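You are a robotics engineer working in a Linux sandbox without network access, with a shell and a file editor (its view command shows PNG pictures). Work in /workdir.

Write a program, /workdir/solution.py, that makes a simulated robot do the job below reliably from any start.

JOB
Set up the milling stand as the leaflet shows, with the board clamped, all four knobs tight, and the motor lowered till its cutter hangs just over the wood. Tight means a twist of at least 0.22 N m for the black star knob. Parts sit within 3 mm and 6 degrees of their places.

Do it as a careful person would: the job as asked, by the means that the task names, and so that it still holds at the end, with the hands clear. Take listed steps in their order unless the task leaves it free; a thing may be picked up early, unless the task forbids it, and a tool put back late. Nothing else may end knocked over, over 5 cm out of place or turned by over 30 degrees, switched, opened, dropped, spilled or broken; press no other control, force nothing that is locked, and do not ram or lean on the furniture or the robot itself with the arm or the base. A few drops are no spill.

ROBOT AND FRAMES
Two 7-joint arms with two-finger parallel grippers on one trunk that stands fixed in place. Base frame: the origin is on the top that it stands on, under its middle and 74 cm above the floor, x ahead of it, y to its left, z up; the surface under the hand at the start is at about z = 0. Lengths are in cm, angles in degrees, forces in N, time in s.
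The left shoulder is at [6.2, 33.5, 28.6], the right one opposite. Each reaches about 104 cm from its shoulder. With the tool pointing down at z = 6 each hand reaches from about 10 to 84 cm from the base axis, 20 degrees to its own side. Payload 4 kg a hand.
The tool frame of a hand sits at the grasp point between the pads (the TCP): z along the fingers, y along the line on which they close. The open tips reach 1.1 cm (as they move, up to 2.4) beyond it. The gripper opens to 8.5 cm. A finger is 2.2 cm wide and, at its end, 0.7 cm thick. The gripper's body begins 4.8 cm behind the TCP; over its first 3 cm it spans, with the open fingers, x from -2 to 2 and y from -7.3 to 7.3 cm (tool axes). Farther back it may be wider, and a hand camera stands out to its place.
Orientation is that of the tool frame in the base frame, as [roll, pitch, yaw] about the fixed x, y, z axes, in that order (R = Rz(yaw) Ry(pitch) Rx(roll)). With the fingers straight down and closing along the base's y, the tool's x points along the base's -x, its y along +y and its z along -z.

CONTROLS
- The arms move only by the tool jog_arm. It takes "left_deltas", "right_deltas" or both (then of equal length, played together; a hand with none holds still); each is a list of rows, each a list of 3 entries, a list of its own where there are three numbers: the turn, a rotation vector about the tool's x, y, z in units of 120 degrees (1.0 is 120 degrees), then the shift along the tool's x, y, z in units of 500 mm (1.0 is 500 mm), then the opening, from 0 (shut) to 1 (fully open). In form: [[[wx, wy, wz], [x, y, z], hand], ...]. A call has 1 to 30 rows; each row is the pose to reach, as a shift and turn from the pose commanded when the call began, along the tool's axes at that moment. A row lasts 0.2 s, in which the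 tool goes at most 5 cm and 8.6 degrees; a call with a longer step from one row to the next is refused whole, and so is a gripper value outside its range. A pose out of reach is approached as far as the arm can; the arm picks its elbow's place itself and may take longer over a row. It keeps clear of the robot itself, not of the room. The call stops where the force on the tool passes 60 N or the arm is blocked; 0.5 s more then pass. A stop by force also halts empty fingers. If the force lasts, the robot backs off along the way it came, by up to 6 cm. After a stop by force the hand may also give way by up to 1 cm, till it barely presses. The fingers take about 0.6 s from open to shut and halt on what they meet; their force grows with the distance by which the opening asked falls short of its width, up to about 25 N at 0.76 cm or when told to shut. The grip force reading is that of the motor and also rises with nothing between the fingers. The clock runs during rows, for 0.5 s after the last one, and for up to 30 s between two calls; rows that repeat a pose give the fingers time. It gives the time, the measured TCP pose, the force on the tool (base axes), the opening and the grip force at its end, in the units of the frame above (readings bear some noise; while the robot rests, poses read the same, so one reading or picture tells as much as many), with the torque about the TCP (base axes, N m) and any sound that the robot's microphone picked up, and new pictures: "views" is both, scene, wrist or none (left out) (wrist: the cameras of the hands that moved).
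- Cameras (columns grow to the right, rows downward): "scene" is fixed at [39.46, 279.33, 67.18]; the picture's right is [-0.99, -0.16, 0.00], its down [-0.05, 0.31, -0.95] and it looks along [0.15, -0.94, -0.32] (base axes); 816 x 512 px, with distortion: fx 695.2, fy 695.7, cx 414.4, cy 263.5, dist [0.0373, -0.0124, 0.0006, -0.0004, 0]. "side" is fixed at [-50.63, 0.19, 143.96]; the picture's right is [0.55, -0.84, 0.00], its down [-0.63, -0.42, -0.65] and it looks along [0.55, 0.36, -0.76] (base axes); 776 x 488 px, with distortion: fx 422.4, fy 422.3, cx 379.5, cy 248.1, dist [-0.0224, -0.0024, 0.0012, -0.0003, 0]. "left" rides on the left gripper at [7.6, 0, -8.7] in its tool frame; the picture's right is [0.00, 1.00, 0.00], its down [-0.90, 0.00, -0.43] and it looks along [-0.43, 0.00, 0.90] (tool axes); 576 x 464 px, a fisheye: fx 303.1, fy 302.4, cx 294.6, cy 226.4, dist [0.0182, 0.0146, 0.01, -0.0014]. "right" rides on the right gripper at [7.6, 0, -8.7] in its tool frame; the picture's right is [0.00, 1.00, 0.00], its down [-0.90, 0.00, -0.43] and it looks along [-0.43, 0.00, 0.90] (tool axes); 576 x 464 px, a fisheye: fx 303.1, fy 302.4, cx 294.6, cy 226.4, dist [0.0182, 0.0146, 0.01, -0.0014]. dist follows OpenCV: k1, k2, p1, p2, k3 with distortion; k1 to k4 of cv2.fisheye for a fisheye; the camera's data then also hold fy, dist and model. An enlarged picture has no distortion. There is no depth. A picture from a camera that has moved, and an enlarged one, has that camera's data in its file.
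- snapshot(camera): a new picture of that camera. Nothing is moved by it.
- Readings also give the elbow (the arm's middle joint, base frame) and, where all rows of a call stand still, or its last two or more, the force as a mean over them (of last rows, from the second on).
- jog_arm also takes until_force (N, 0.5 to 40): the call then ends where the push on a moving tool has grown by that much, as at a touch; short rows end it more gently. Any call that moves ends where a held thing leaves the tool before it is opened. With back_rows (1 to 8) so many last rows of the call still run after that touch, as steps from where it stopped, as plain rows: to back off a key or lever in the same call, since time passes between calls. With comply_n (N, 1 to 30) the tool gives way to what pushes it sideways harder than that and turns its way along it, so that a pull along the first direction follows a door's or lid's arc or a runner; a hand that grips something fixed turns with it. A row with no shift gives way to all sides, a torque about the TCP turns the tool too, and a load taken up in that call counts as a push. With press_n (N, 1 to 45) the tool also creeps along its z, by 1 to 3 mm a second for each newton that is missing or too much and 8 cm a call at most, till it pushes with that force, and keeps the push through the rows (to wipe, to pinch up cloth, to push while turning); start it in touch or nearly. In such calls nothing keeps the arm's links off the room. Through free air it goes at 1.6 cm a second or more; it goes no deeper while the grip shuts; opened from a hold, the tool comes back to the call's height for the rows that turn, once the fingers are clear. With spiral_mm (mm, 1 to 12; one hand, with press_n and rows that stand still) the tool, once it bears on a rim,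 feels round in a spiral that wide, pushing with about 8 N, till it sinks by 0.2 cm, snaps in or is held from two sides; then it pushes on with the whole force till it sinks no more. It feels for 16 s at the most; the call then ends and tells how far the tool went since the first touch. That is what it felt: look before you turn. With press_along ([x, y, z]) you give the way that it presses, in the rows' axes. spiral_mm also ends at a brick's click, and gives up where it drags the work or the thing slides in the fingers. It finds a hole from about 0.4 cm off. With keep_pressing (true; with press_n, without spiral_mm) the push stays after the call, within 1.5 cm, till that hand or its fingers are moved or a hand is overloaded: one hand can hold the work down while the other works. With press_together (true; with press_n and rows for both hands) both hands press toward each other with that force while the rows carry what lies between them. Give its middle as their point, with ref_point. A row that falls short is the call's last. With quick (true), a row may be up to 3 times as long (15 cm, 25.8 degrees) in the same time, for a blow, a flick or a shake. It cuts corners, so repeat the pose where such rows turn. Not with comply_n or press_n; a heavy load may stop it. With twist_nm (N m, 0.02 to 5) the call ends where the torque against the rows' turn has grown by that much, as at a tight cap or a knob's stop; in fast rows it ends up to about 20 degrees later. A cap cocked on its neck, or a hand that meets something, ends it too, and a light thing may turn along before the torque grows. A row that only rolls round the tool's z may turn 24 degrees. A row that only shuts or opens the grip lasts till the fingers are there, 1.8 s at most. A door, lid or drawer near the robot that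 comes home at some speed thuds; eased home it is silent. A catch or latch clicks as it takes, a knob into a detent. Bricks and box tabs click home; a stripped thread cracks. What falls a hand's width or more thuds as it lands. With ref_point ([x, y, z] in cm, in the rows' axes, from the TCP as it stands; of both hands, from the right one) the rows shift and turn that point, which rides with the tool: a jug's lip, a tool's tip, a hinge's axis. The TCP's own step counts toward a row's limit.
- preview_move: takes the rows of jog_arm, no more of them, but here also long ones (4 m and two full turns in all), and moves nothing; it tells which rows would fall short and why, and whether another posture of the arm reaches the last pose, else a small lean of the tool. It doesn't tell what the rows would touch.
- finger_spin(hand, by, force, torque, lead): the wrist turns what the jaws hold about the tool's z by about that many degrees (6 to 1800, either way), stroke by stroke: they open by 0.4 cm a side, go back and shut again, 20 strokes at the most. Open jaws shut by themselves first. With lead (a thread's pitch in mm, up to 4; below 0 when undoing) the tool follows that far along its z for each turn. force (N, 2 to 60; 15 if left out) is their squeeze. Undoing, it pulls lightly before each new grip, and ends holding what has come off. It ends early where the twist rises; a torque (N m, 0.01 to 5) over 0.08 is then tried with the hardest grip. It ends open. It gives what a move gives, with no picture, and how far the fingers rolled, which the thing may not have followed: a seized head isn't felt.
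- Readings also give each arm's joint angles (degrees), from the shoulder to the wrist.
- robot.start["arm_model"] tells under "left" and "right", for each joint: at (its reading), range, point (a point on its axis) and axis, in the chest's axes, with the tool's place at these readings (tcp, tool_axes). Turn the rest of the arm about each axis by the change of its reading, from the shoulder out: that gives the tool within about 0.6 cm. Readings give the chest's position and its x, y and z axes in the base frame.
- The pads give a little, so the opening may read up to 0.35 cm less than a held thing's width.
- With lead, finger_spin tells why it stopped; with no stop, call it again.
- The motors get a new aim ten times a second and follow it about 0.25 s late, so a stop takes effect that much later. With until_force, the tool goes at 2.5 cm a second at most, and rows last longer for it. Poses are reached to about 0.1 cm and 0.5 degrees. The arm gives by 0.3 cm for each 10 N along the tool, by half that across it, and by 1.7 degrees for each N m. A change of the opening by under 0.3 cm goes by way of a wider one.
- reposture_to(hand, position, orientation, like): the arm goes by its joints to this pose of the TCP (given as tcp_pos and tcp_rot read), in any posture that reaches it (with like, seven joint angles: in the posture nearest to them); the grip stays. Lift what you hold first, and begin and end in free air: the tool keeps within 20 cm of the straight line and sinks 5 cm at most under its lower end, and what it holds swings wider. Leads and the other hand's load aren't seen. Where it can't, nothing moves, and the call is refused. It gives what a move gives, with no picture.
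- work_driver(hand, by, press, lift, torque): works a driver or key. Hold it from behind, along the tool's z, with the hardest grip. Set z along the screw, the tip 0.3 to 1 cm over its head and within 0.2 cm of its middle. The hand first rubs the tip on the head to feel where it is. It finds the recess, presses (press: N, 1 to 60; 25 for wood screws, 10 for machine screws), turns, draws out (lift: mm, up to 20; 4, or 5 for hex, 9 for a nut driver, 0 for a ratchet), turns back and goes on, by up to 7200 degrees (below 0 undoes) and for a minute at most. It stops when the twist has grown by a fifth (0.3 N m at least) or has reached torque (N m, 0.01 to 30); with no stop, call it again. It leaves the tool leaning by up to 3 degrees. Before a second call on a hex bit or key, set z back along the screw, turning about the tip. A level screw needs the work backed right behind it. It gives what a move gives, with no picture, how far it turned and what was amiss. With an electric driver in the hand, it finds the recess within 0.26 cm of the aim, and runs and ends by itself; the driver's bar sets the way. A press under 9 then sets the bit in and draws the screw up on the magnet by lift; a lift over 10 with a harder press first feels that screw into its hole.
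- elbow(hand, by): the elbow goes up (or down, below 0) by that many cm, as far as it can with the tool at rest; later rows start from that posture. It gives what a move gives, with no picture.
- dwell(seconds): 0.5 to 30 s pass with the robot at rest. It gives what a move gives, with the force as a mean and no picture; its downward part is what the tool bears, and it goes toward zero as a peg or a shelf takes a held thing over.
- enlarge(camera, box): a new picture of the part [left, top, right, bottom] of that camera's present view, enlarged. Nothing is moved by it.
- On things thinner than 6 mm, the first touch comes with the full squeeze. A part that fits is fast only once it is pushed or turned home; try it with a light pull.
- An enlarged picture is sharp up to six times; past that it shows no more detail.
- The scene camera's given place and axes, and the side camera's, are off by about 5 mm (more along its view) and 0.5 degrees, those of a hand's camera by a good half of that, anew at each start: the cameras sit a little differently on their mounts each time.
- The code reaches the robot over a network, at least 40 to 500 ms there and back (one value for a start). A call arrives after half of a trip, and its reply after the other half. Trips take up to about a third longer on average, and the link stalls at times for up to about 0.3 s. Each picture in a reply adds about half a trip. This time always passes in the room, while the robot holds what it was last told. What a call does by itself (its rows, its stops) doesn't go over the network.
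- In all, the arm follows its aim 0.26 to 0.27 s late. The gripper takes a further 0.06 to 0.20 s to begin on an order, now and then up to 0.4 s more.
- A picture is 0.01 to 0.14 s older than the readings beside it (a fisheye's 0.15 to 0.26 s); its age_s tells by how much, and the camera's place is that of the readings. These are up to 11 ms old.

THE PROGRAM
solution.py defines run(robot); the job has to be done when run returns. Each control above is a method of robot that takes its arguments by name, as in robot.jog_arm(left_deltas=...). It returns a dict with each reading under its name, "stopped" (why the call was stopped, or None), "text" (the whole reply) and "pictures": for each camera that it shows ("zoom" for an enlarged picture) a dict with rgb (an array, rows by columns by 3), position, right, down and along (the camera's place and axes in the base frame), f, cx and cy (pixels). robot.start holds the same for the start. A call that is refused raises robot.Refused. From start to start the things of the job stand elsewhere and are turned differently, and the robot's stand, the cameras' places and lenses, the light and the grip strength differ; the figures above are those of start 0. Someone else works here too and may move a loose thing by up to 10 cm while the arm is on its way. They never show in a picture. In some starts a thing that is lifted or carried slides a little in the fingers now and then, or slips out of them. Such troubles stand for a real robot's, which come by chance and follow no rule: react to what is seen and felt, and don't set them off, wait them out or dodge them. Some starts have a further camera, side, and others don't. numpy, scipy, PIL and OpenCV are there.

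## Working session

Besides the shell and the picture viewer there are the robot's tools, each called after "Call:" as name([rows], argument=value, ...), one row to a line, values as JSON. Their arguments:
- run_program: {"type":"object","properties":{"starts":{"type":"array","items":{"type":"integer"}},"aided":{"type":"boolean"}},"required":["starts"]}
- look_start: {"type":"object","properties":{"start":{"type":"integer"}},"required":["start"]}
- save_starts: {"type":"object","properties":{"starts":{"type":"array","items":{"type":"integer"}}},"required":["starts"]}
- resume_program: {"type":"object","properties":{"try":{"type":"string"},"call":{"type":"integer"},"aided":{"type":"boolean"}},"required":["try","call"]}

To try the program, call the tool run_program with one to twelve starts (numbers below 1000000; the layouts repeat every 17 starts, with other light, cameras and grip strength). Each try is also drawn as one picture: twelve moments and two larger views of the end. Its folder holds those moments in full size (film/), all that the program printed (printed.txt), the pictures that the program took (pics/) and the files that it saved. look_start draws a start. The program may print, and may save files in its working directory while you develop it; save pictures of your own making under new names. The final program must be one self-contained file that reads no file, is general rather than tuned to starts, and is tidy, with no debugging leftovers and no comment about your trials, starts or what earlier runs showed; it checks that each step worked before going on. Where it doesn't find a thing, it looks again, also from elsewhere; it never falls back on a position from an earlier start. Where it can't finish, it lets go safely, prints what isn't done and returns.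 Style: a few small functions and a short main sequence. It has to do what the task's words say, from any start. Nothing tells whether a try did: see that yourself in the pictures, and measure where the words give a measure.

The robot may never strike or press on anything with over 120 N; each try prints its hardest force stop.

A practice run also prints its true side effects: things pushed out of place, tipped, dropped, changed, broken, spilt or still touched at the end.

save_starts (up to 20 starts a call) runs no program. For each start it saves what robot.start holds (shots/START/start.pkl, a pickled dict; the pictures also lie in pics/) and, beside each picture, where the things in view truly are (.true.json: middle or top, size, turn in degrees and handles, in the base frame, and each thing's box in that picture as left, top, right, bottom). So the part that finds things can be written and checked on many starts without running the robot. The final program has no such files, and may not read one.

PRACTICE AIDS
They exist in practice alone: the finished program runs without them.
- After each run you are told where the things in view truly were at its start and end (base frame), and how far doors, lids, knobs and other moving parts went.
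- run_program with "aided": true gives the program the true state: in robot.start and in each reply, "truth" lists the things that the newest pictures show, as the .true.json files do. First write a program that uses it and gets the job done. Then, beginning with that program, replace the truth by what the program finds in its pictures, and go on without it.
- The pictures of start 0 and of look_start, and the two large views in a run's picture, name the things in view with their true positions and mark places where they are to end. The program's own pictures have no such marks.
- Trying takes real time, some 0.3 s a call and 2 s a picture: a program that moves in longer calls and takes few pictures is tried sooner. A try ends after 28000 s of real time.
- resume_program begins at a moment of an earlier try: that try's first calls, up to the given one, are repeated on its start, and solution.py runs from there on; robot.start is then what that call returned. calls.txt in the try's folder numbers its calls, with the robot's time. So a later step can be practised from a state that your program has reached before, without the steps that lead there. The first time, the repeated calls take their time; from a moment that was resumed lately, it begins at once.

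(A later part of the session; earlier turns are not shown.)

Call:
run_program(starts=[2006,2010,2008,2005,2000,3000,3001,3002,3003,3004,3005,3006], aided=true)

```text
start 2006: the program ran to its end; ended at 1811 s after 394 calls; force stops 0; side effects: none; picture: runs/018_start2006/film.png
truly, at the start (base frame, cm): orange stop peg middle [45.2, 46.3, 3.1], turned -95.0 degrees; orange stop peg middle [49.8, 45.8, 3.1], turned -95.0 degrees; orange stop peg middle [45.6, 50.8, 3.1], turned -95.0 degrees; orange stop peg middle [50.2, 50.4, 3.1], turned -95.0 degrees; pale packing board middle [35.8, 54.4, 0.9], turned -96.0 degrees; dark hardwood board middle [18.7, 47.8, 1.0], turned -129.0 degrees; black heel post middle [46.0, 55.4, 4.1], turned -95.0 degrees; blue strap clamp middle [48.2, 62.0, 0.6], turned -8.0 degrees; red depth sleeve middle [33.8, -21.8, 3.9], turned -107.0 degrees; black heel post middle [50.6, 55.0, 4.1], turned -95.0 degrees; blue strap clamp middle [50.7, 68.0, 0.6], turned -20.0 degrees; red depth sleeve middle [28.8, -30.8, 3.9], turned -95.0 degrees; motor bridge middle [40.6, -20.5, 0.8], turned -89.0 degrees; milling motor middle [49.9, -6.6, 9.4], turned -90.0 degrees; black star knob middle [9.9, 3.1, 1.2], turned 90.0 degrees; black star knob middle [18.7, -4.5, 1.2], turned 121.0 degrees
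truly, at the end (base frame, cm): orange stop peg middle [26.8, 25.0, 2.7], turned -132.0 degrees; orange stop peg middle [26.8, 15.0, 2.7], turned -161.0 degrees; orange stop peg middle [34.2, 25.0, 2.7], turned -151.0 degrees; orange stop peg middle [34.2, 15.0, 2.7], turned -154.0 degrees; pale packing board middle [30.6, 20.1, 2.9], turned 90.0 degrees; dark hardwood board middle [30.6, 20.0, 4.8], turned -90.0 degrees; black heel post middle [30.5, 35.8, 3.7], turned -78.0 degrees; blue strap clamp middle [30.5, 6.9, 6.4], turned -90.0 degrees; red depth sleeve middle [21.3, 27.7, 5.9], turned -150.0 degrees; black heel post middle [30.5, 4.2, 3.7], turned -165.0 degrees; blue strap clamp middle [30.6, 33.2, 6.4], turned 90.0 degrees; red depth sleeve middle [39.7, 12.3, 5.9], turned -59.0 degrees; motor bridge middle [30.5, 20.0, 10.6], turned -40.0 degrees; milling motor middle [30.5, 20.0, 14.0], turned -63.0 degrees; black star knob middle [39.7, 12.3, 12.7], turned -70.0 degrees; black star knob middle [21.3, 27.7, 12.7], turned 120.0 degrees
packing board: the fingers met something
packing board: something is not where it was
wall 2139 cpu 122

start 2010: the program ran to its end; ended at 1815 s after 452 calls; force stops 0; side effects: none; picture: runs/018_start2010/film.png
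truly, at the start (base frame, cm): orange stop peg middle [45.7, 15.5, 3.1], turned -95.0 degrees; orange stop peg middle [50.3, 15.1, 3.1], turned -95.0 degrees; orange stop peg middle [46.0, 20.1, 3.1], turned -95.0 degrees; orange stop peg middle [50.6, 19.7, 3.1], turned -95.0 degrees; pale packing board middle [32.3, 24.7, 0.9], turned -88.0 degrees; dark hardwood board middle [15.1, 16.0, 1.0], turned -95.0 degrees; black heel post middle [46.4, 24.7, 4.1], turned -95.0 degrees; blue strap clamp middle [45.1, 30.6, 0.6], turned 4.0 degrees; red depth sleeve middle [33.0, -49.2, 3.9], turned -86.0 degrees; black heel post middle [51.0, 24.3, 4.1], turned -95.0 degrees; blue strap clamp middle [52.2, 38.0, 0.6], turned 31.0 degrees; red depth sleeve middle [22.7, -58.2, 3.9], turned -83.0 degrees; motor bridge middle [41.4, -48.1, 0.8], turned -89.0 degrees; milling motor middle [52.4, -39.9, 9.4], turned -96.0 degrees; black star knob middle [13.4, -24.2, 1.2], turned 58.0 degrees; black star knob middle [15.9, -40.7, 1.2], turned 114.0 degrees
truly, at the end (base frame, cm): orange stop peg middle [34.2, -15.0, 2.7], turned -104.0 degrees; orange stop peg middle [26.8, -5.0, 2.7], turned -156.0 degrees; orange stop peg middle [26.8, -15.0, 2.7], turned -115.0 degrees; orange stop peg middle [34.2, -5.0, 2.7], turned -104.0 degrees; pale packing board middle [30.6, -10.1, 2.9], turned -90.0 degrees; dark hardwood board middle [30.4, -10.0, 4.8], turned -90.0 degrees; black heel post middle [30.5, 5.8, 3.7], turned -122.0 degrees; blue strap clamp middle [30.4, 3.2, 6.4], turned 90.0 degrees; red depth sleeve middle [21.3, -2.3, 5.9], turned 11.0 degrees; black heel post middle [30.5, -25.8, 3.7], turned -144.0 degrees; blue strap clamp middle [30.4, -23.2, 6.4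], turned -90.0 degrees; red depth sleeve middle [39.7, -17.7, 5.9], turned -5.0 degrees; motor bridge middle [30.5, -10.0, 10.6], turned -40.0 degrees; milling motor middle [30.6, -10.0, 14.0], turned -56.0 degrees; black star knob middle [39.7, -17.7, 12.7], turned -60.0 degrees; black star knob middle [21.3, -2.3, 12.7], turned 180.0 degrees
milling motor: the milling motor does not go in
wall 2264 cpu 129

start 2008: the program ran to its end; ended at 4581 s after 983 calls; force stops 0; side effects: none; picture: runs/018_start2008/film.png
truly, at the start (base frame, cm): orange stop peg middle [46.1, 36.6, 3.1], turned -90.0 degrees; orange stop peg middle [50.7, 36.6, 3.1], turned -90.0 degrees; orange stop peg middle [46.1, 41.2, 3.1], turned -90.0 degrees; orange stop peg middle [50.7, 41.2, 3.1], turned -90.0 degrees; pale packing board middle [35.2, 45.7, 0.9], turned -97.0 degrees; dark hardwood board middle [18.6, 45.6, 1.0], turned -81.0 degrees; black heel post middle [46.1, 45.8, 4.1], turned -90.0 degrees; blue strap clamp middle [51.0, 51.8, 0.6], turned -10.0 degrees; red depth sleeve middle [13.0, -25.9, 3.9], turned -111.0 degrees; black heel post middle [50.7, 45.8, 4.1], turned -90.0 degrees; blue strap clamp middle [50.3, 59.3, 0.6], turned -4.0 degrees; red depth sleeve middle [26.0, -31.1, 3.9], turned -52.0 degrees; motor bridge middle [37.8, -28.7, 0.8], turned -91.0 degrees; milling motor middle [47.8, -19.8, 9.4], turned -100.0 degrees; black star knob middle [21.9, -16.8, 1.2], turned 104.0 degrees; black star knob middle [25.7, -23.8, 1.2], turned 86.0 degrees
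truly, at the end (base frame, cm): orange stop peg middle [26.8, 5.0, 2.7], turned 176.0 degrees; orange stop peg middle [26.8, 15.0, 2.7], turned 164.0 degrees; orange stop peg middle [34.2, 15.0, 2.7], turned -166.0 degrees; orange stop peg middle [34.2, 5.0, 2.7], turned 180.0 degrees; pale packing board middle [30.5, 9.9, 2.9], turned 90.0 degrees; dark hardwood board middle [30.5, 10.0, 4.8], turned -90.0 degrees; black heel post middle [30.5, 25.8, 3.7], turned -163.0 degrees; blue strap clamp middle [30.5, 23.3, 6.4], turned 90.0 degrees; red depth sleeve middle [39.7, 2.3, 5.9], turned -60.0 degrees; black heel post middle [30.5, -5.8, 3.7], turned -163.0 degrees; blue strap clamp middle [30.5, -3.2, 6.4], turned -90.0 degrees; red depth sleeve middle [21.3, 17.7, 5.9], turned 6.0 degrees; motor bridge middle [30.5, 10.0, 10.6], turned 140.0 degrees; milling motor middle [47.1, -16.8, 9.4], turned -111.0 degrees; black star knob middle [30.5, -2.2, 8.2], turned 96.0 degrees; black star knob middle [12.2, 23.5, 1.4], turned 161.0 degrees
hardwood board: the hardwood board slipped out of the fingers
motor bridge: the motor bridge slipped out of the fingers
star knob: the star knob slipped out of the fingers
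star knob: the star knob does not sit right
star knob: the star knob is not to be seen
star knob: the star knob is not to be seen
Stopped: the star knob cannot be put in. Not done: star knob, star knob, milling motor
wall 5449 cpu 1412

start 2005: the program ran to its end; ended at 1549 s after 359 calls; force stops 0; side effects: none; picture: runs/018_start2005/film.png
truly, at the start (base frame, cm): orange stop peg middle [41.8, 47.0, 3.1], turned -90.0 degrees; orange stop peg middle [46.4, 47.0, 3.1], turned -90.0 degrees; orange stop peg middle [41.7, 51.6, 3.1], turned -90.0 degrees; orange stop peg middle [46.3, 51.6, 3.1], turned -90.0 degrees; pale packing board middle [34.3, 54.8, 0.9], turned -93.0 degrees; dark hardwood board middle [18.3, 57.4, 1.0], turned -129.0 degrees; black heel post middle [41.7, 56.2, 4.1], turned -90.0 degrees; blue strap clamp middle [48.9, 62.2, 0.6], turned -6.0 degrees; red depth sleeve middle [29.8, -25.0, 3.9], turned -120.0 degrees; black heel post middle [46.3, 56.2, 4.1], turned -90.0 degrees; blue strap clamp middle [50.6, 70.3, 0.6], turned -16.0 degrees; red depth sleeve middle [25.2, -31.8, 3.9], turned -96.0 degrees; motor bridge middle [39.4, -18.9, 0.8], turned -85.0 degrees; milling motor middle [50.8, -9.1, 9.4], turned -54.0 degrees; black star knob middle [18.1, -6.5, 1.2], turned 70.0 degrees; black star knob middle [11.2, 0.9, 1.2], turned 90.0 degrees
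truly, at the end (base frame, cm): orange stop peg middle [26.8, 25.0, 2.7], turned -124.0 degrees; orange stop peg middle [26.8, 15.0, 2.7], turned -161.0 degrees; orange stop peg middle [34.2, 25.0, 2.7], turned -137.0 degrees; orange stop peg middle [34.2, 15.0, 2.7], turned -158.0 degrees; pale packing board middle [30.5, 20.0, 2.9], turned -90.0 degrees; dark hardwood board middle [30.5, 20.1, 4.8], turned -90.0 degrees; black heel post middle [30.5, 35.8, 3.7], turned -170.0 degrees; blue strap clamp middle [30.5, 33.3, 6.4], turned 90.0 degrees; red depth sleeve middle [21.3, 27.8, 5.9], turned -163.0 degrees; black heel post middle [30.5, 4.2, 3.7], turned 172.0 degrees; blue strap clamp middle [30.4, 6.9, 6.4], turned -90.0 degrees; red depth sleeve middle [39.7, 12.3, 5.9], turned -55.0 degrees; motor bridge middle [30.5, 20.0, 10.6], turned -40.0 degrees; milling motor middle [30.6, 20.0, 14.0], turned -24.0 degrees; black star knob middle [21.3, 27.7, 12.7], turned 60.0 degrees; black star knob middle [39.7, 12.3, 12.7], turned 120.0 degrees
wall 2009 cpu 117

start 2000: the program ran to its end; ended at 1803 s after 432 calls; force stops 0; side effects: none; picture: runs/018_start2000/film.png
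truly, at the start (base frame, cm): orange stop peg middle [43.6, 26.3, 3.1], turned -96.0 degrees; orange stop peg middle [48.1, 25.9, 3.1], turned -96.0 degrees; orange stop peg middle [44.0, 30.9, 3.1], turned -96.0 degrees; orange stop peg middle [48.6, 30.5, 3.1], turned -96.0 degrees; pale packing board middle [34.0, 34.7, 0.9], turned -98.0 degrees; dark hardwood board middle [21.1, 34.9, 1.0], turned -71.0 degrees; black heel post middle [44.5, 35.5, 4.1], turned -96.0 degrees; blue strap clamp middle [46.3, 41.8, 0.6], turned -15.0 degrees; red depth sleeve middle [18.4, -38.2, 3.9], turned -113.0 degrees; black heel post middle [49.1, 35.0, 4.1], turned -96.0 degrees; blue strap clamp middle [33.7, 51.4, 0.6], turned 32.0 degrees; red depth sleeve middle [19.7, -44.6, 3.9], turned -56.0 degrees; motor bridge middle [38.2, -37.0, 0.8], turned -90.0 degrees; milling motor middle [47.7, -28.0, 9.4], turned -106.0 degrees; black star knob middle [17.4, -24.6, 1.2], turned 114.0 degrees; black star knob middle [25.6, -30.2, 1.2], turned 82.0 degrees
truly, at the end (base frame, cm): orange stop peg middle [34.3, 5.0, 2.7], turned -101.0 degrees; orange stop peg middle [34.3, -5.0, 2.7], turned -121.0 degrees; orange stop peg middle [26.7, 5.0, 2.7], turned -171.0 degrees; orange stop peg middle [26.8, -5.0, 2.7], turned 176.0 degrees; pale packing board middle [30.6, 0.0, 2.9], turned 90.0 degrees; dark hardwood board middle [30.7, 0.0, 4.8], turned -90.0 degrees; black heel post middle [30.5, 15.8, 3.7], turned -146.0 degrees; blue strap clamp middle [30.4, 13.3, 6.4], turned 90.0 degrees; red depth sleeve middle [39.7, -7.7, 5.9], turned -68.0 degrees; black heel post middle [30.5, -15.8, 3.7], turned -163.0 degrees; blue strap clamp middle [30.5, -13.3, 6.4],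 turned -90.0 degrees; red depth sleeve middle [21.3, 7.7, 5.9], turned 60.0 degrees; motor bridge middle [30.5, 0.0, 10.6], turned 140.0 degrees; milling motor middle [30.6, 0.1, 14.0], turned -55.0 degrees; black star knob middle [39.7, -7.7, 12.7], turned 90.0 degrees; black star knob middle [21.3, 7.7, 12.7], turned 120.0 degrees
star knob: the fingers missed the star knob
star knob: something is not where it was
star knob: the star knob slipped out of the fingers
wall 2278 cpu 166

start 3000: the program ran to its end; ended at 2985 s after 799 calls; force stops 0; side effects: none; picture: runs/018_start3000/film.png
truly, at the start (base frame, cm): orange stop peg middle [44.4, 46.0, 3.1], turned -88.0 degrees; orange stop peg middle [48.9, 46.2, 3.1], turned -88.0 degrees; orange stop peg middle [44.2, 50.6, 3.1], turned -88.0 degrees; orange stop peg middle [48.8, 50.8, 3.1], turned -88.0 degrees; pale packing board middle [32.5, 53.0, 0.9], turned -92.0 degrees; dark hardwood board middle [12.0, 51.2, 1.0], turned -80.0 degrees; black heel post middle [44.1, 55.2, 4.1], turned -88.0 degrees; blue strap clamp middle [58.0, 56.7, 0.6], turned -7.0 degrees; red depth sleeve middle [11.1, -9.9, 3.9], turned -86.0 degrees; black heel post middle [48.7, 55.4, 4.1], turned -88.0 degrees; blue strap clamp middle [58.9, 62.1, 0.6], turned 9.0 degrees; red depth sleeve middle [15.2, -29.8, 3.9], turned -83.0 degrees; motor bridge middle [40.3, -17.0, 0.8], turned -91.0 degrees; milling motor middle [50.9, -11.5, 9.4], turned -73.0 degrees; black star knob middle [12.8, -3.8, 1.2], turned 54.0 degrees; black star knob middle [18.5, -15.6, 1.2], turned 59.0 degrees
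truly, at the end (base frame, cm): orange stop peg middle [26.7, 25.0, 2.7], turned -120.0 degrees; orange stop peg middle [26.8, 15.0, 2.7], turned -157.0 degrees; orange stop peg middle [34.3, 25.0, 2.7], turned -146.0 degrees; orange stop peg middle [34.3, 15.0, 2.7], turned -165.0 degrees; pale packing board middle [30.6, 20.0, 2.9], turned 90.0 degrees; dark hardwood board middle [30.4, 20.0, 4.8], turned -90.0 degrees; black heel post middle [30.5, 35.8, 3.7], turned -69.0 degrees; blue strap clamp middle [30.6, 33.2, 6.4], turned 90.0 degrees; red depth sleeve middle [21.3, 27.8, 5.9], turned -49.0 degrees; black heel post middle [30.5, 4.2, 3.7], turned -172.0 degrees; blue strap clamp middle [30.4, 6.8, 6.4], turned -90.0 degrees; red depth sleeve middle [39.7, 12.3, 5.9], turned 29.0 degrees; motor bridge middle [30.5, 20.0, 10.6], turned -40.0 degrees; milling motor middle [50.9, -11.5, 9.4], turned -73.0 degrees; black star knob middle [27.6, -22.3, 1.2], turned -176.0 degrees; black star knob middle [30.5, 7.8, 8.2], turned 12.0 degrees
packing board: the packing board does not sit right
hardwood board: the fingers met something
hardwood board: something is not where it was
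strap clamp: the strap clamp slipped out of the fingers
star knob: the star knob slipped out of the fingers
Stopped: the star knob cannot be put in. Not done: star knob, milling motor
wall 3677 cpu 612

start 3001: the program ran to its end; ended at 1556 s after 356 calls; force stops 0; side effects: none; picture: runs/018_start3001/film.png
truly, at the start (base frame, cm): orange stop peg middle [41.6, 43.8, 3.1], turned -89.0 degrees; orange stop peg middle [46.2, 43.8, 3.1], turned -89.0 degrees; orange stop peg middle [41.6, 48.4, 3.1], turned -89.0 degrees; orange stop peg middle [46.2, 48.4, 3.1], turned -89.0 degrees; pale packing board middle [33.0, 55.3, 0.9], turned -93.0 degrees; dark hardwood board middle [15.5, 49.5, 1.0], turned -109.0 degrees; black heel post middle [41.5, 53.0, 4.1], turned -89.0 degrees; blue strap clamp middle [46.6, 61.3, 0.6], turned 28.0 degrees; red depth sleeve middle [10.3, -8.0, 3.9], turned -82.0 degrees; black heel post middle [46.1, 53.0, 4.1], turned -89.0 degrees; blue strap clamp middle [39.8, 72.5, 0.6], turned -1.0 degrees; red depth sleeve middle [15.6, -25.6, 3.9], turned -120.0 degrees; motor bridge middle [40.8, -19.9, 0.8], turned -94.0 degrees; milling motor middle [50.6, -11.1, 9.4], turned -93.0 degrees; black star knob middle [16.0, -0.6, 1.2], turned 101.0 degrees; black star knob middle [18.1, -11.4, 1.2], turned 123.0 degrees
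truly, at the end (base frame, cm): orange stop peg middle [26.7, 25.0, 2.7], turned -117.0 degrees; orange stop peg middle [26.8, 15.0, 2.7], turned -155.0 degrees; orange stop peg middle [34.2, 25.0, 2.7], turned -62.0 degrees; orange stop peg middle [34.2, 15.0, 2.7], turned -162.0 degrees; pale packing board middle [30.6, 20.1, 2.9], turned 90.0 degrees; dark hardwood board middle [30.5, 20.0, 4.8], turned -90.0 degrees; black heel post middle [30.5, 35.8, 3.7], turned -64.0 degrees; blue strap clamp middle [30.6, 6.9, 6.4], turned -90.0 degrees; red depth sleeve middle [21.3, 27.7, 5.9], turned -17.0 degrees; black heel post middle [30.5, 4.2, 3.7], turned 179.0 degrees; blue strap clamp middle [30.5, 33.1, 6.4], turned 90.0 degrees; red depth sleeve middle [39.6, 12.3, 5.9], turned -26.0 degrees; motor bridge middle [30.5, 20.0, 10.6], turned -40.0 degrees; milling motor middle [30.5, 19.9, 14.0], turned -56.0 degrees; black star knob middle [39.7, 12.3, 12.7], turned 120.0 degrees; black star knob middle [30.5, 32.2, 8.2], turned 128.0 degrees
stop peg: something is not where it was
wall 2005 cpu 114

start 3002: the program ran to its end; ended at 2787 s after 714 calls; force stops 0; side effects: none; picture: runs/018_start3002/film.png
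truly, at the start (base frame, cm): orange stop peg middle [40.9, 13.2, 3.1], turned -96.0 degrees; orange stop peg middle [45.5, 12.7, 3.1], turned -96.0 degrees; orange stop peg middle [41.4, 17.8, 3.1], turned -96.0 degrees; orange stop peg middle [46.0, 17.3, 3.1], turned -96.0 degrees; pale packing board middle [33.4, 25.6, 0.9], turned -87.0 degrees; dark hardwood board middle [15.8, 13.5, 1.0], turned -114.0 degrees; black heel post middle [41.9, 22.3, 4.1], turned -96.0 degrees; blue strap clamp middle [44.3, 30.1, 0.6], turned 3.0 degrees; red depth sleeve middle [16.4, -42.3, 3.9], turned -84.0 degrees; black heel post middle [46.4, 21.9, 4.1], turned -96.0 degrees; blue strap clamp middle [39.3, 42.5, 0.6], turned 7.0 degrees; red depth sleeve middle [14.3, -52.3, 3.9], turned -103.0 degrees; motor bridge middle [38.2, -47.0, 0.8], turned -90.0 degrees; milling motor middle [48.4, -41.5, 9.4], turned -56.0 degrees; black star knob middle [20.1, -33.8, 1.2], turned 92.0 degrees; black star knob middle [24.5, -43.0, 1.2], turned 119.0 degrees
truly, at the end (base frame, cm): orange stop peg middle [34.2, -5.0, 2.7], turned -100.0 degrees; orange stop peg middle [34.2, -15.0, 2.7], turned -106.0 degrees; orange stop peg middle [26.8, -5.0, 2.7], turned -101.0 degrees; orange stop peg middle [26.8, -15.0, 2.7], turned -108.0 degrees; pale packing board middle [30.4, -10.0, 2.9], turned -90.0 degrees; dark hardwood board middle [30.5, -10.0, 4.8], turned -90.0 degrees; black heel post middle [30.5, 5.8, 3.7], turned -143.0 degrees; blue strap clamp middle [30.5, -23.3, 6.4], turned -90.0 degrees; red depth sleeve middle [39.7, -17.7, 5.9], turned -15.0 degrees; black heel post middle [30.5, -25.8, 3.7], turned -135.0 degrees; blue strap clamp middle [30.5, 3.1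, 6.4], turned 90.0 degrees; red depth sleeve middle [21.3, -2.3, 5.9], turned 23.0 degrees; motor bridge middle [30.5, -10.0, 10.6], turned -40.0 degrees; milling motor middle [48.4, -41.5, 9.4], turned -56.0 degrees; black star knob middle [25.1, 24.1, 1.2], turned -33.0 degrees; black star knob middle [21.3, -2.3, 12.7], turned 120.0 degrees
star knob: the star knob slipped out of the fingers
Stopped: the star knob cannot be put in. Not done: star knob, milling motor
wall 3578 cpu 618

start 3003: the program ran to its end; ended at 1736 s after 419 calls; force stops 0; side effects: none; picture: runs/018_start3003/film.png
truly, at the start (base frame, cm): orange stop peg middle [43.6, 26.3, 3.1], turned -96.0 degrees; orange stop peg middle [48.1, 25.9, 3.1], turned -96.0 degrees; orange stop peg middle [44.0, 30.9, 3.1], turned -96.0 degrees; orange stop peg middle [48.6, 30.5, 3.1], turned -96.0 degrees; pale packing board middle [34.0, 34.7, 0.9], turned -98.0 degrees; dark hardwood board middle [21.1, 34.9, 1.0], turned -71.0 degrees; black heel post middle [44.5, 35.5, 4.1], turned -96.0 degrees; blue strap clamp middle [46.3, 41.8, 0.6], turned -15.0 degrees; red depth sleeve middle [18.4, -38.2, 3.9], turned -113.0 degrees; black heel post middle [49.1, 35.0, 4.1], turned -96.0 degrees; blue strap clamp middle [33.7, 51.4, 0.6], turned 32.0 degrees; red depth sleeve middle [19.7, -44.6, 3.9], turned -56.0 degrees; motor bridge middle [38.2, -37.0, 0.8], turned -90.0 degrees; milling motor middle [47.7, -28.0, 9.4], turned -106.0 degrees; black star knob middle [17.4, -24.6, 1.2], turned 114.0 degrees; black star knob middle [25.6, -30.2, 1.2], turned 82.0 degrees
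truly, at the end (base frame, cm): orange stop peg middle [26.8, -5.0, 2.7], turned -118.0 degrees; orange stop peg middle [34.3, -5.0, 2.7], turned -115.0 degrees; orange stop peg middle [26.8, 5.0, 2.7], turned -108.0 degrees; orange stop peg middle [34.2, 5.0, 2.7], turned 179.0 degrees; pale packing board middle [30.5, 0.0, 2.9], turned 90.0 degrees; dark hardwood board middle [30.6, 0.0, 4.8], turned -90.0 degrees; black heel post middle [30.5, 15.8, 3.7], turned -164.0 degrees; blue strap clamp middle [30.5, 13.3, 6.4], turned 90.0 degrees; red depth sleeve middle [39.7, -7.7, 5.9], turned -73.0 degrees; black heel post middle [30.5, -15.8, 3.7], turned -170.0 degrees; blue strap clamp middle [30.4, -13.1, 6.4], turned -90.0 degrees; red depth sleeve middle [21.3, 7.7, 5.9], turned 59.0 degrees; motor bridge middle [30.5, 0.1, 10.6], turned -40.0 degrees; milling motor middle [30.5, 0.1, 14.0], turned -56.0 degrees; black star knob middle [39.7, -7.7, 12.7], turned 106.0 degrees; black star knob middle [21.3, 7.7, 12.7], turned 120.0 degrees
heel post: the heel post slipped out of the fingers
motor bridge: the motor bridge slipped out of the fingers
wall 2115 cpu 130

start 3004: the program ran to its end; ended at 1489 s after 380 calls; force stops 0; side effects: none; picture: runs/018_start3004/film.png
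truly, at the start (base frame, cm): orange stop peg middle [44.7, 25.1, 3.1], turned -92.0 degrees; orange stop peg middle [49.3, 24.9, 3.1], turned -92.0 degrees; orange stop peg middle [44.8, 29.7, 3.1], turned -92.0 degrees; orange stop peg middle [49.4, 29.5, 3.1], turned -92.0 degrees; pale packing board middle [32.8, 39.0, 0.9], turned -86.0 degrees; dark hardwood board middle [16.0, 33.8, 1.0], turned -88.0 degrees; black heel post middle [44.9, 34.2, 4.1], turned -92.0 degrees; blue strap clamp middle [46.0, 41.2, 0.6], turned -3.0 degrees; red depth sleeve middle [23.2, -40.5, 3.9], turned -69.0 degrees; black heel post middle [49.5, 34.1, 4.1], turned -92.0 degrees; blue strap clamp middle [46.9, 50.9, 0.6], turned 10.0 degrees; red depth sleeve middle [21.5, -45.8, 3.9], turned -120.0 degrees; motor bridge middle [38.8, -37.8, 0.8], turned -92.0 degrees; milling motor middle [48.9, -32.6, 9.4], turned -68.0 degrees; black star knob middle [10.5, -14.0, 1.2], turned 94.0 degrees; black star knob middle [20.5, -26.4, 1.2], turned 116.0 degrees
truly, at the end (base frame, cm): orange stop peg middle [34.2, -5.0, 2.7], turned -111.0 degrees; orange stop peg middle [34.2, 5.0, 2.7], turned -127.0 degrees; orange stop peg middle [26.8, 5.0, 2.7], turned -107.0 degrees; orange stop peg middle [26.8, -5.0, 2.7], turned -117.0 degrees; pale packing board middle [30.5, -0.1, 2.9], turned 90.0 degrees; dark hardwood board middle [30.5, 0.1, 4.8], turned -90.0 degrees; black heel post middle [30.5, 15.8, 3.7], turned -156.0 degrees; blue strap clamp middle [30.4, 13.2, 6.4], turned 90.0 degrees; red depth sleeve middle [39.7, -7.7, 5.9], turned -16.0 degrees; black heel post middle [30.5, -15.8, 3.7], turned -158.0 degrees; blue strap clamp middle [30.5, -13.2, 6.4],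 turned -90.0 degrees; red depth sleeve middle [21.3, 7.7, 5.9], turned 10.0 degrees; motor bridge middle [30.5, 0.0, 10.6], turned 140.0 degrees; milling motor middle [30.5, 0.1, 14.0], turned -9.0 degrees; black star knob middle [30.5, -12.2, 8.2], turned 76.0 degrees; black star knob middle [39.7, -7.7, 12.7], turned -179.0 degrees
wall 2017 cpu 110

start 3005: the program ran to its end; ended at 1796 s after 435 calls; force stops 0; side effects: none; picture: runs/018_start3005/film.png
truly, at the start (base frame, cm): orange stop peg middle [44.5, 45.1, 3.1], turned -81.0 degrees; orange stop peg middle [49.1, 45.8, 3.1], turned -81.0 degrees; orange stop peg middle [43.8, 49.7, 3.1], turned -81.0 degrees; orange stop peg middle [48.4, 50.3, 3.1], turned -81.0 degrees; pale packing board middle [32.8, 57.3, 0.9], turned -96.0 degrees; dark hardwood board middle [14.5, 52.5, 1.0], turned -110.0 degrees; black heel post middle [43.1, 54.2, 4.1], turned -81.0 degrees; blue strap clamp middle [54.3, 61.6, 0.6], turned -17.0 degrees; red depth sleeve middle [11.8, -9.2, 3.9], turned -58.0 degrees; black heel post middle [47.7, 54.9, 4.1], turned -81.0 degrees; blue strap clamp middle [44.4, 64.4, 0.6], turned -30.0 degrees; red depth sleeve middle [27.4, -25.0, 3.9], turned -125.0 degrees; motor bridge middle [40.8, -15.4, 0.8], turned -86.0 degrees; milling motor middle [50.9, -7.3, 9.4], turned -85.0 degrees; black star knob middle [13.5, 2.1, 1.2], turned 99.0 degrees; black star knob middle [20.8, -4.3, 1.2], turned 57.0 degrees
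truly, at the end (base frame, cm): orange stop peg middle [34.3, 25.0, 2.7], turned -145.0 degrees; orange stop peg middle [26.8, 15.0, 2.7], turned -139.0 degrees; orange stop peg middle [26.8, 25.0, 2.7], turned 42.0 degrees; orange stop peg middle [34.3, 15.0, 2.7], turned -165.0 degrees; pale packing board middle [30.6, 20.0, 2.9], turned 90.0 degrees; dark hardwood board middle [30.5, 20.0, 4.8], turned -90.0 degrees; black heel post middle [30.5, 35.8, 3.7], turned -59.0 degrees; blue strap clamp middle [30.5, 6.7, 6.4], turned -90.0 degrees; red depth sleeve middle [21.3, 27.7, 5.9], turned -5.0 degrees; black heel post middle [30.5, 4.2, 3.7], turned -146.0 degrees; blue strap clamp middle [30.6, 33.2, 6.4], turned 90.0 degrees; red depth sleeve middle [39.7, 12.3, 5.9], turned -84.0 degrees; motor bridge middle [30.5, 20.0, 10.6], turned -40.0 degrees; milling motor middle [30.5, 19.9, 14.0], turned -78.0 degrees; black star knob middle [39.7, 12.3, 12.7], turned 60.0 degrees; black star knob middle [30.5, 32.2, 8.2], turned 69.0 degrees
stop peg: the stop peg slipped out of the fingers
stop peg: the arm was stopped
stop peg: the arm was stopped
stop peg: the arm was stopped
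milling motor: the milling motor slipped out of the fingers
wall 2285 cpu 188

start 3006: the program ran to its end; ended at 1783 s after 450 calls; force stops 0; side effects: none; picture: runs/018_start3006/film.png
truly, at the start (base frame, cm): orange stop peg middle [48.2, 6.0, 3.1], turned -80.0 degrees; orange stop peg middle [52.7, 6.8, 3.1], turned -80.0 degrees; orange stop peg middle [47.4, 10.5, 3.1], turned -80.0 degrees; orange stop peg middle [51.9, 11.4, 3.1], turned -80.0 degrees; pale packing board middle [34.3, 15.2, 0.9], turned -94.0 degrees; dark hardwood board middle [14.2, 2.9, 1.0], turned -90.0 degrees; black heel post middle [46.6, 15.1, 4.1], turned -80.0 degrees; blue strap clamp middle [46.0, 21.6, 0.6], turned 2.0 degrees; red depth sleeve middle [22.4, -60.9, 3.9], turned -60.0 degrees; black heel post middle [51.1, 15.9, 4.1], turned -80.0 degrees; blue strap clamp middle [38.4, 32.3, 0.6], turned 28.0 degrees; red depth sleeve middle [28.2, -72.0, 3.9], turned -115.0 degrees; motor bridge middle [38.2, -57.0, 0.8], turned -90.0 degrees; milling motor middle [47.7, -51.8, 9.4], turned -105.0 degrees; black star knob middle [13.9, -43.3, 1.2], turned 74.0 degrees; black star knob middle [17.5, -52.7, 1.2], turned 119.0 degrees
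truly, at the end (base frame, cm): orange stop peg middle [34.2, -15.0, 2.7], turned -132.0 degrees; orange stop peg middle [26.8, -15.0, 2.7], turned -136.0 degrees; orange stop peg middle [26.8, -25.0, 2.7], turned -124.0 degrees; orange stop peg middle [34.2, -25.0, 2.7], turned -115.0 degrees; pale packing board middle [30.4, -20.1, 2.9], turned -90.0 degrees; dark hardwood board middle [30.5, -20.0, 4.8], turned -90.0 degrees; black heel post middle [30.5, -35.8, 3.7], turned -84.0 degrees; blue strap clamp middle [30.6, -33.2, 6.4], turned -90.0 degrees; red depth sleeve middle [39.7, -27.7, 5.9], turned 21.0 degrees; black heel post middle [30.5, -4.2, 3.7], turned -114.0 degrees; blue strap clamp middle [30.5, -6.8, 6.4], turned 90.0 degrees; red depth sleeve middle [21.4, -12.3, 5.9], turned 9.0 degrees; motor bridge middle [30.5, -20.0, 10.6], turned -40.0 degrees; milling motor middle [30.6, -20.0, 14.0], turned -54.0 degrees; black star knob middle [39.7, -27.7, 12.7], turned 120.0 degrees; black star knob middle [21.3, -12.3, 12.7], turned -120.0 degrees
star knob: the star knob slipped out of the fingers
wall 2231 cpu 137
```

```bash
cd /workdir/dev; for s in 3000 3002; do echo "#### $s"; tac ../runs/018_start$s/log.txt | awk '{print} /====/{exit}' | tac | grep -E "^# (plan|search star|in_hand|plan_drag)|^!!|====" | cut -c1-170 | head -42; done
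```

```text
#### 3000
==== star knob -> [39.72, 12.38, 12.18] hd 0.1 lean 0.0
# plan star knob left cost 2.5 tilt 0 at [12.8 -3.9  3.7] grip [0.  0.  3.7] w 3.45 to seat (1.0s)
!! MISHAP the star knob slipped out of the fingers
# search star knob 1.23 [7.73, -5.94, 2.45] hd 2.4 lean 180.0 err [0.13, 0.06, 0.03] true yaw -177.0 tilt 180 (3.0s)
# search star knob 1.02 [7.75, -5.98, 2.45] hd -175.8 lean 180.0 err [0.15, 0.02, 0.03] true yaw -177.0 tilt 180 (4.7s)
# plan NONE (20.3s)
# plan_drag star knob left [7.75, -5.98, 4.85] hd -90.0 lean 180.0 by [ 1.5 -2.6  0. ] (4.1s)
# search star knob 1.23 [9.2, -8.82, 2.45] hd 123.0 lean 180.0 err [0.0, -0.02, 0.03] true yaw -177.0 tilt 180 (5.4s)
# search star knob 0.93 [9.26, -8.81, 2.45] hd -176.0 lean 180.0 err [0.06, -0.01, 0.03] true yaw -177.0 tilt 180 (3.5s)
# plan NONE (15.1s)
# plan_drag star knob left [9.26, -8.81, 4.85] hd -90.0 lean 180.0 by [-0. -3.  0.] (1.5s)
# search star knob 1.29 [9.1, -11.63, 2.45] hd -57.3 lean 180.0 err [-0.0, 0.07, 0.03] true yaw -177.0 tilt 180 (4.4s)
# search star knob 1.01 [9.13, -11.66, 2.45] hd -176.2 lean 180.0 err [0.03, 0.04, 0.02] true yaw -177.0 tilt 180 (4.7s)
# plan NONE (18.6s)
# plan_drag star knob left [9.13, -11.66, 4.85] hd -90.0 lean 180.0 by [ 2.6 -1.5  0. ] (2.6s)
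# search star knob 1.27 [11.53, -13.04, 2.45] hd -56.5 lean 180.0 err [0.03, 0.06, 0.03] true yaw -177.0 tilt 180 (4.6s)
# search star knob 0.99 [11.57, -13.03, 2.45] hd 122.9 lean 180.0 err [0.07, 0.07, 0.03] true yaw -177.0 tilt 180 (4.6s)
# plan NONE (20.1s)
# plan_drag star knob left [11.57, -13.03, 4.85] hd -90.0 lean 180.0 by [-0. -3.  0.] (3.1s)
# search star knob 1.27 [11.5, -16.08, 2.45] hd 3.0 lean 180.0 err [0.1, 0.02, 0.03] true yaw -177.0 tilt 180 (2.4s)
# search star knob 0.90 [11.52, -16.08, 2.45] hd 122.9 lean 180.0 err [0.12, 0.02, 0.03] true yaw -177.0 tilt 180 (4.0s)
# plan NONE (16.6s)
# plan_drag star knob left [11.52, -16.08, 4.85] hd -90.0 lean 180.0 by [2.6 1.5 0. ] (2.4s)
# search star knob 1.27 [13.77, -14.72, 2.45] hd -56.8 lean 180.0 err [0.07, -0.02, 0.03] true yaw -177.0 tilt 180 (2.9s)
# search star knob 0.88 [13.82, -14.72, 2.45] hd 122.9 lean 180.0 err [0.12, -0.02, 0.03] true yaw -177.0 tilt 180 (4.1s)
# plan NONE (16.6s)
# plan_drag star knob left [13.82, -14.72, 4.85] hd -90.0 lean 180.0 by [ 2.6 -1.5  0. ] (2.0s)
# search star knob 1.28 [16.06, -16.17, 2.45] hd -55.9 lean 180.0 err [0.06, 0.03, 0.03] true yaw -177.0 tilt 180 (2.7s)
# search star knob 0.90 [16.08, -16.18, 2.45] hd 123.8 lean 180.0 err [0.08, 0.02, 0.03] true yaw -177.0 tilt 180 (4.4s)
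# plan NONE (18.0s)
# plan_drag star knob left [16.08, -16.18, 4.85] hd -90.0 lean 180.0 by [1.1 1.1 0. ] (2.4s)
# search star knob 1.27 [16.92, -15.27, 2.45] hd -56.4 lean 180.0 err [0.02, 0.03, 0.03] true yaw -177.0 tilt 180 (2.3s)
# search star knob 0.85 [16.97, -15.27, 2.45] hd -176.3 lean 180.0 err [0.07, 0.03, 0.03] true yaw -177.0 tilt 180 (4.0s)
# plan NONE (17.6s)
# plan_drag star knob left [16.97, -15.27, 4.85] hd -90.0 lean 180.0 by [1.1 1.1 0. ] (2.3s)
# search star knob 1.27 [17.85, -14.34, 2.45] hd -56.5 lean 180.0 err [0.05, 0.06, 0.03] true yaw -177.0 tilt 180 (2.3s)
# search star knob 0.94 [17.9, -14.38, 2.45] hd 123.5 lean 180.0 err [0.1, 0.02, 0.03] true yaw -177.0 tilt 180 (5.3s)
# plan NONE (21.8s)
# plan_drag star knob left [17.9, -14.38, 4.85] hd -90.0 lean 180.0 by [-2.6 -1.5  0. ] (2.3s)
# search star knob 1.27 [15.74, -15.5, 2.45] hd -56.8 lean 180.0 err [0.04, 0.0, 0.03] true yaw -177.0 tilt 180 (2.8s)
# search star knob 0.91 [15.76, -15.49, 2.45] hd 122.9 lean 180.0 err [0.06, 0.01, 0.03] true yaw -177.0 tilt 180 (4.3s)
# plan NONE (17.3s)
#### 3002
==== star knob -> [39.73, -17.72, 12.18] hd 0.1 lean 0.0
# plan star knob right cost 10.4 tilt 30 at [ 20.8 -34.2   2.8] grip [0.8 0.  2.8] w 3.45 to [26.44, 17.95, 0.0] hd 0.0 lean 0.0 (1.9s)
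# in_hand star knob seen-hold [ 0. -0. -0.] rot(tool) [ 0. -0. -0.] | hold err [-0.17, -0.05, -0.05] true yaw 120.0 tilt 0 hd -0.1
# plan star knob right cost 2.4 tilt 0 at [26.4 18.   3.7] grip [0.  0.  3.7] w 3.45 to seat (0.5s)
!! MISHAP the star knob slipped out of the fingers
# search star knob 1.30 [34.47, 12.3, 2.45] hd -32.9 lean 180.0 err [-0.03, 0.0, 0.03] true yaw -33.0 tilt 180 (1.8s)
# search star knob 0.99 [34.46, 12.3, 2.45] hd 147.1 lean 180.0 err [-0.04, -0.0, 0.03] true yaw -33.0 tilt 180 (3.0s)
# plan NONE (11.1s)
# plan_drag star knob right [34.46, 12.3, 4.85] hd 60.0 lean 180.0 by [-1.1  1.1  0. ] (1.6s)
# search star knob 0.72 [33.41, 14.02, -0.81] hd 148.3 lean 20.8 err [0.02, 0.18, -0.86] true yaw -33.0 tilt 180 (21.3s)
# search star knob 1.00 [33.41, 13.4, 2.45] hd 147.2 lean 180.0 err [0.01, 0.0, 0.03] true yaw -33.0 tilt 180 (6.2s)
# plan NONE (16.9s)
# plan_drag star knob right [33.41, 13.4, 4.85] hd 60.0 lean 180.0 by [-1.5  2.6  0. ] (2.4s)
# search star knob 1.31 [32.04, 15.9, 2.45] hd -32.6 lean 180.0 err [-0.06, 0.0, 0.03] true yaw -33.0 tilt 180 (8.4s)
# search star knob 1.09 [32.05, 15.89, 2.45] hd -33.1 lean 180.0 err [-0.05, -0.01, 0.03] true yaw -33.0 tilt 180 (15.8s)
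# plan NONE (18.5s)
# plan_drag star knob right [32.05, 15.89, 4.85] hd 60.0 lean 180.0 by [-2.6  1.5  0. ] (2.3s)
# search star knob 1.30 [29.66, 17.41, 2.45] hd 87.5 lean 180.0 err [-0.04, 0.01, 0.03] true yaw -33.0 tilt 180 (9.8s)
# search star knob 0.98 [29.67, 17.41, 2.45] hd -32.9 lean 180.0 err [-0.03, 0.01, 0.02] true yaw -33.0 tilt 180 (5.4s)
# plan NONE (22.8s)
# plan_drag star knob right [29.67, 17.41, 4.85] hd 60.0 lean 180.0 by [-1.1  1.1  0. ] (3.5s)
# search star knob 1.31 [28.7, 18.41, 2.45] hd 87.4 lean 180.0 err [-0.0, 0.01, 0.03] true yaw -33.0 tilt 180 (5.3s)
# search star knob 1.08 [28.7, 18.41, 2.45] hd 147.0 lean 180.0 err [-0.0, 0.01, 0.03] true yaw -33.0 tilt 180 (5.7s)
# plan NONE (18.6s)
# plan_drag star knob right [28.7, 18.41, 4.85] hd 60.0 lean 180.0 by [1.1 1.1 0. ] (2.6s)
# search star knob 1.32 [29.72, 19.61, 2.45] hd 147.7 lean 180.0 err [-0.08, 0.01, 0.03] true yaw -33.0 tilt 180 (5.8s)
# search star knob 1.07 [29.72, 19.6, 2.45] hd -92.8 lean 180.0 err [-0.08, -0.0, 0.03] true yaw -33.0 tilt 180 (4.0s)
# plan NONE (15.7s)
# plan_drag star knob right [29.72, 19.6, 4.85] hd 60.0 lean 180.0 by [-1.5  2.6  0. ] (2.5s)
# search star knob 1.30 [28.38, 22.23, 2.45] hd 27.5 lean 180.0 err [-0.02, 0.03, 0.02] true yaw -33.0 tilt 180 (11.4s)
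# search star knob 1.07 [28.37, 22.21, 2.45] hd -32.9 lean 180.0 err [-0.03, 0.01, 0.03] true yaw -33.0 tilt 180 (4.6s)
# plan NONE (16.7s)
# plan_drag star knob right [28.37, 22.21, 4.85] hd 60.0 lean 180.0 by [-3.  0.  0.] (2.4s)
# search star knob 1.29 [25.57, 22.33, 2.45] hd 87.3 lean 180.0 err [-0.03, 0.03, 0.03] true yaw -33.0 tilt 180 (10.3s)
# search star knob 1.06 [25.56, 22.32, 2.45] hd -151.9 lean 180.0 err [-0.04, 0.02, 0.03] true yaw -33.0 tilt 180 (4.2s)
# plan NONE (16.4s)
# plan_drag star knob right [25.56, 22.32, 4.85] hd 60.0 lean 180.0 by [1.5 2.6 0. ] (2.3s)
# search star knob 1.30 [27.06, 24.7, 2.45] hd -32.9 lean 180.0 err [-0.04, 0.0, 0.03] true yaw -33.0 tilt 180 (12.7s)
# search star knob 1.09 [27.06, 24.72, 2.45] hd -92.5 lean 180.0 err [-0.04, 0.02, 0.03] true yaw -33.0 tilt 180 (4.1s)
# plan NONE (15.5s)
# plan_drag star knob right [27.06, 24.72, 4.85] hd 60.0 lean 180.0 by [-1.5  2.6  0. ] (2.4s)
# search star knob 1.31 [25.75, 27.06, 2.45] hd 27.8 lean 180.0 err [-0.05, -0.04, 0.03] true yaw -33.0 tilt 180 (4.9s)
```

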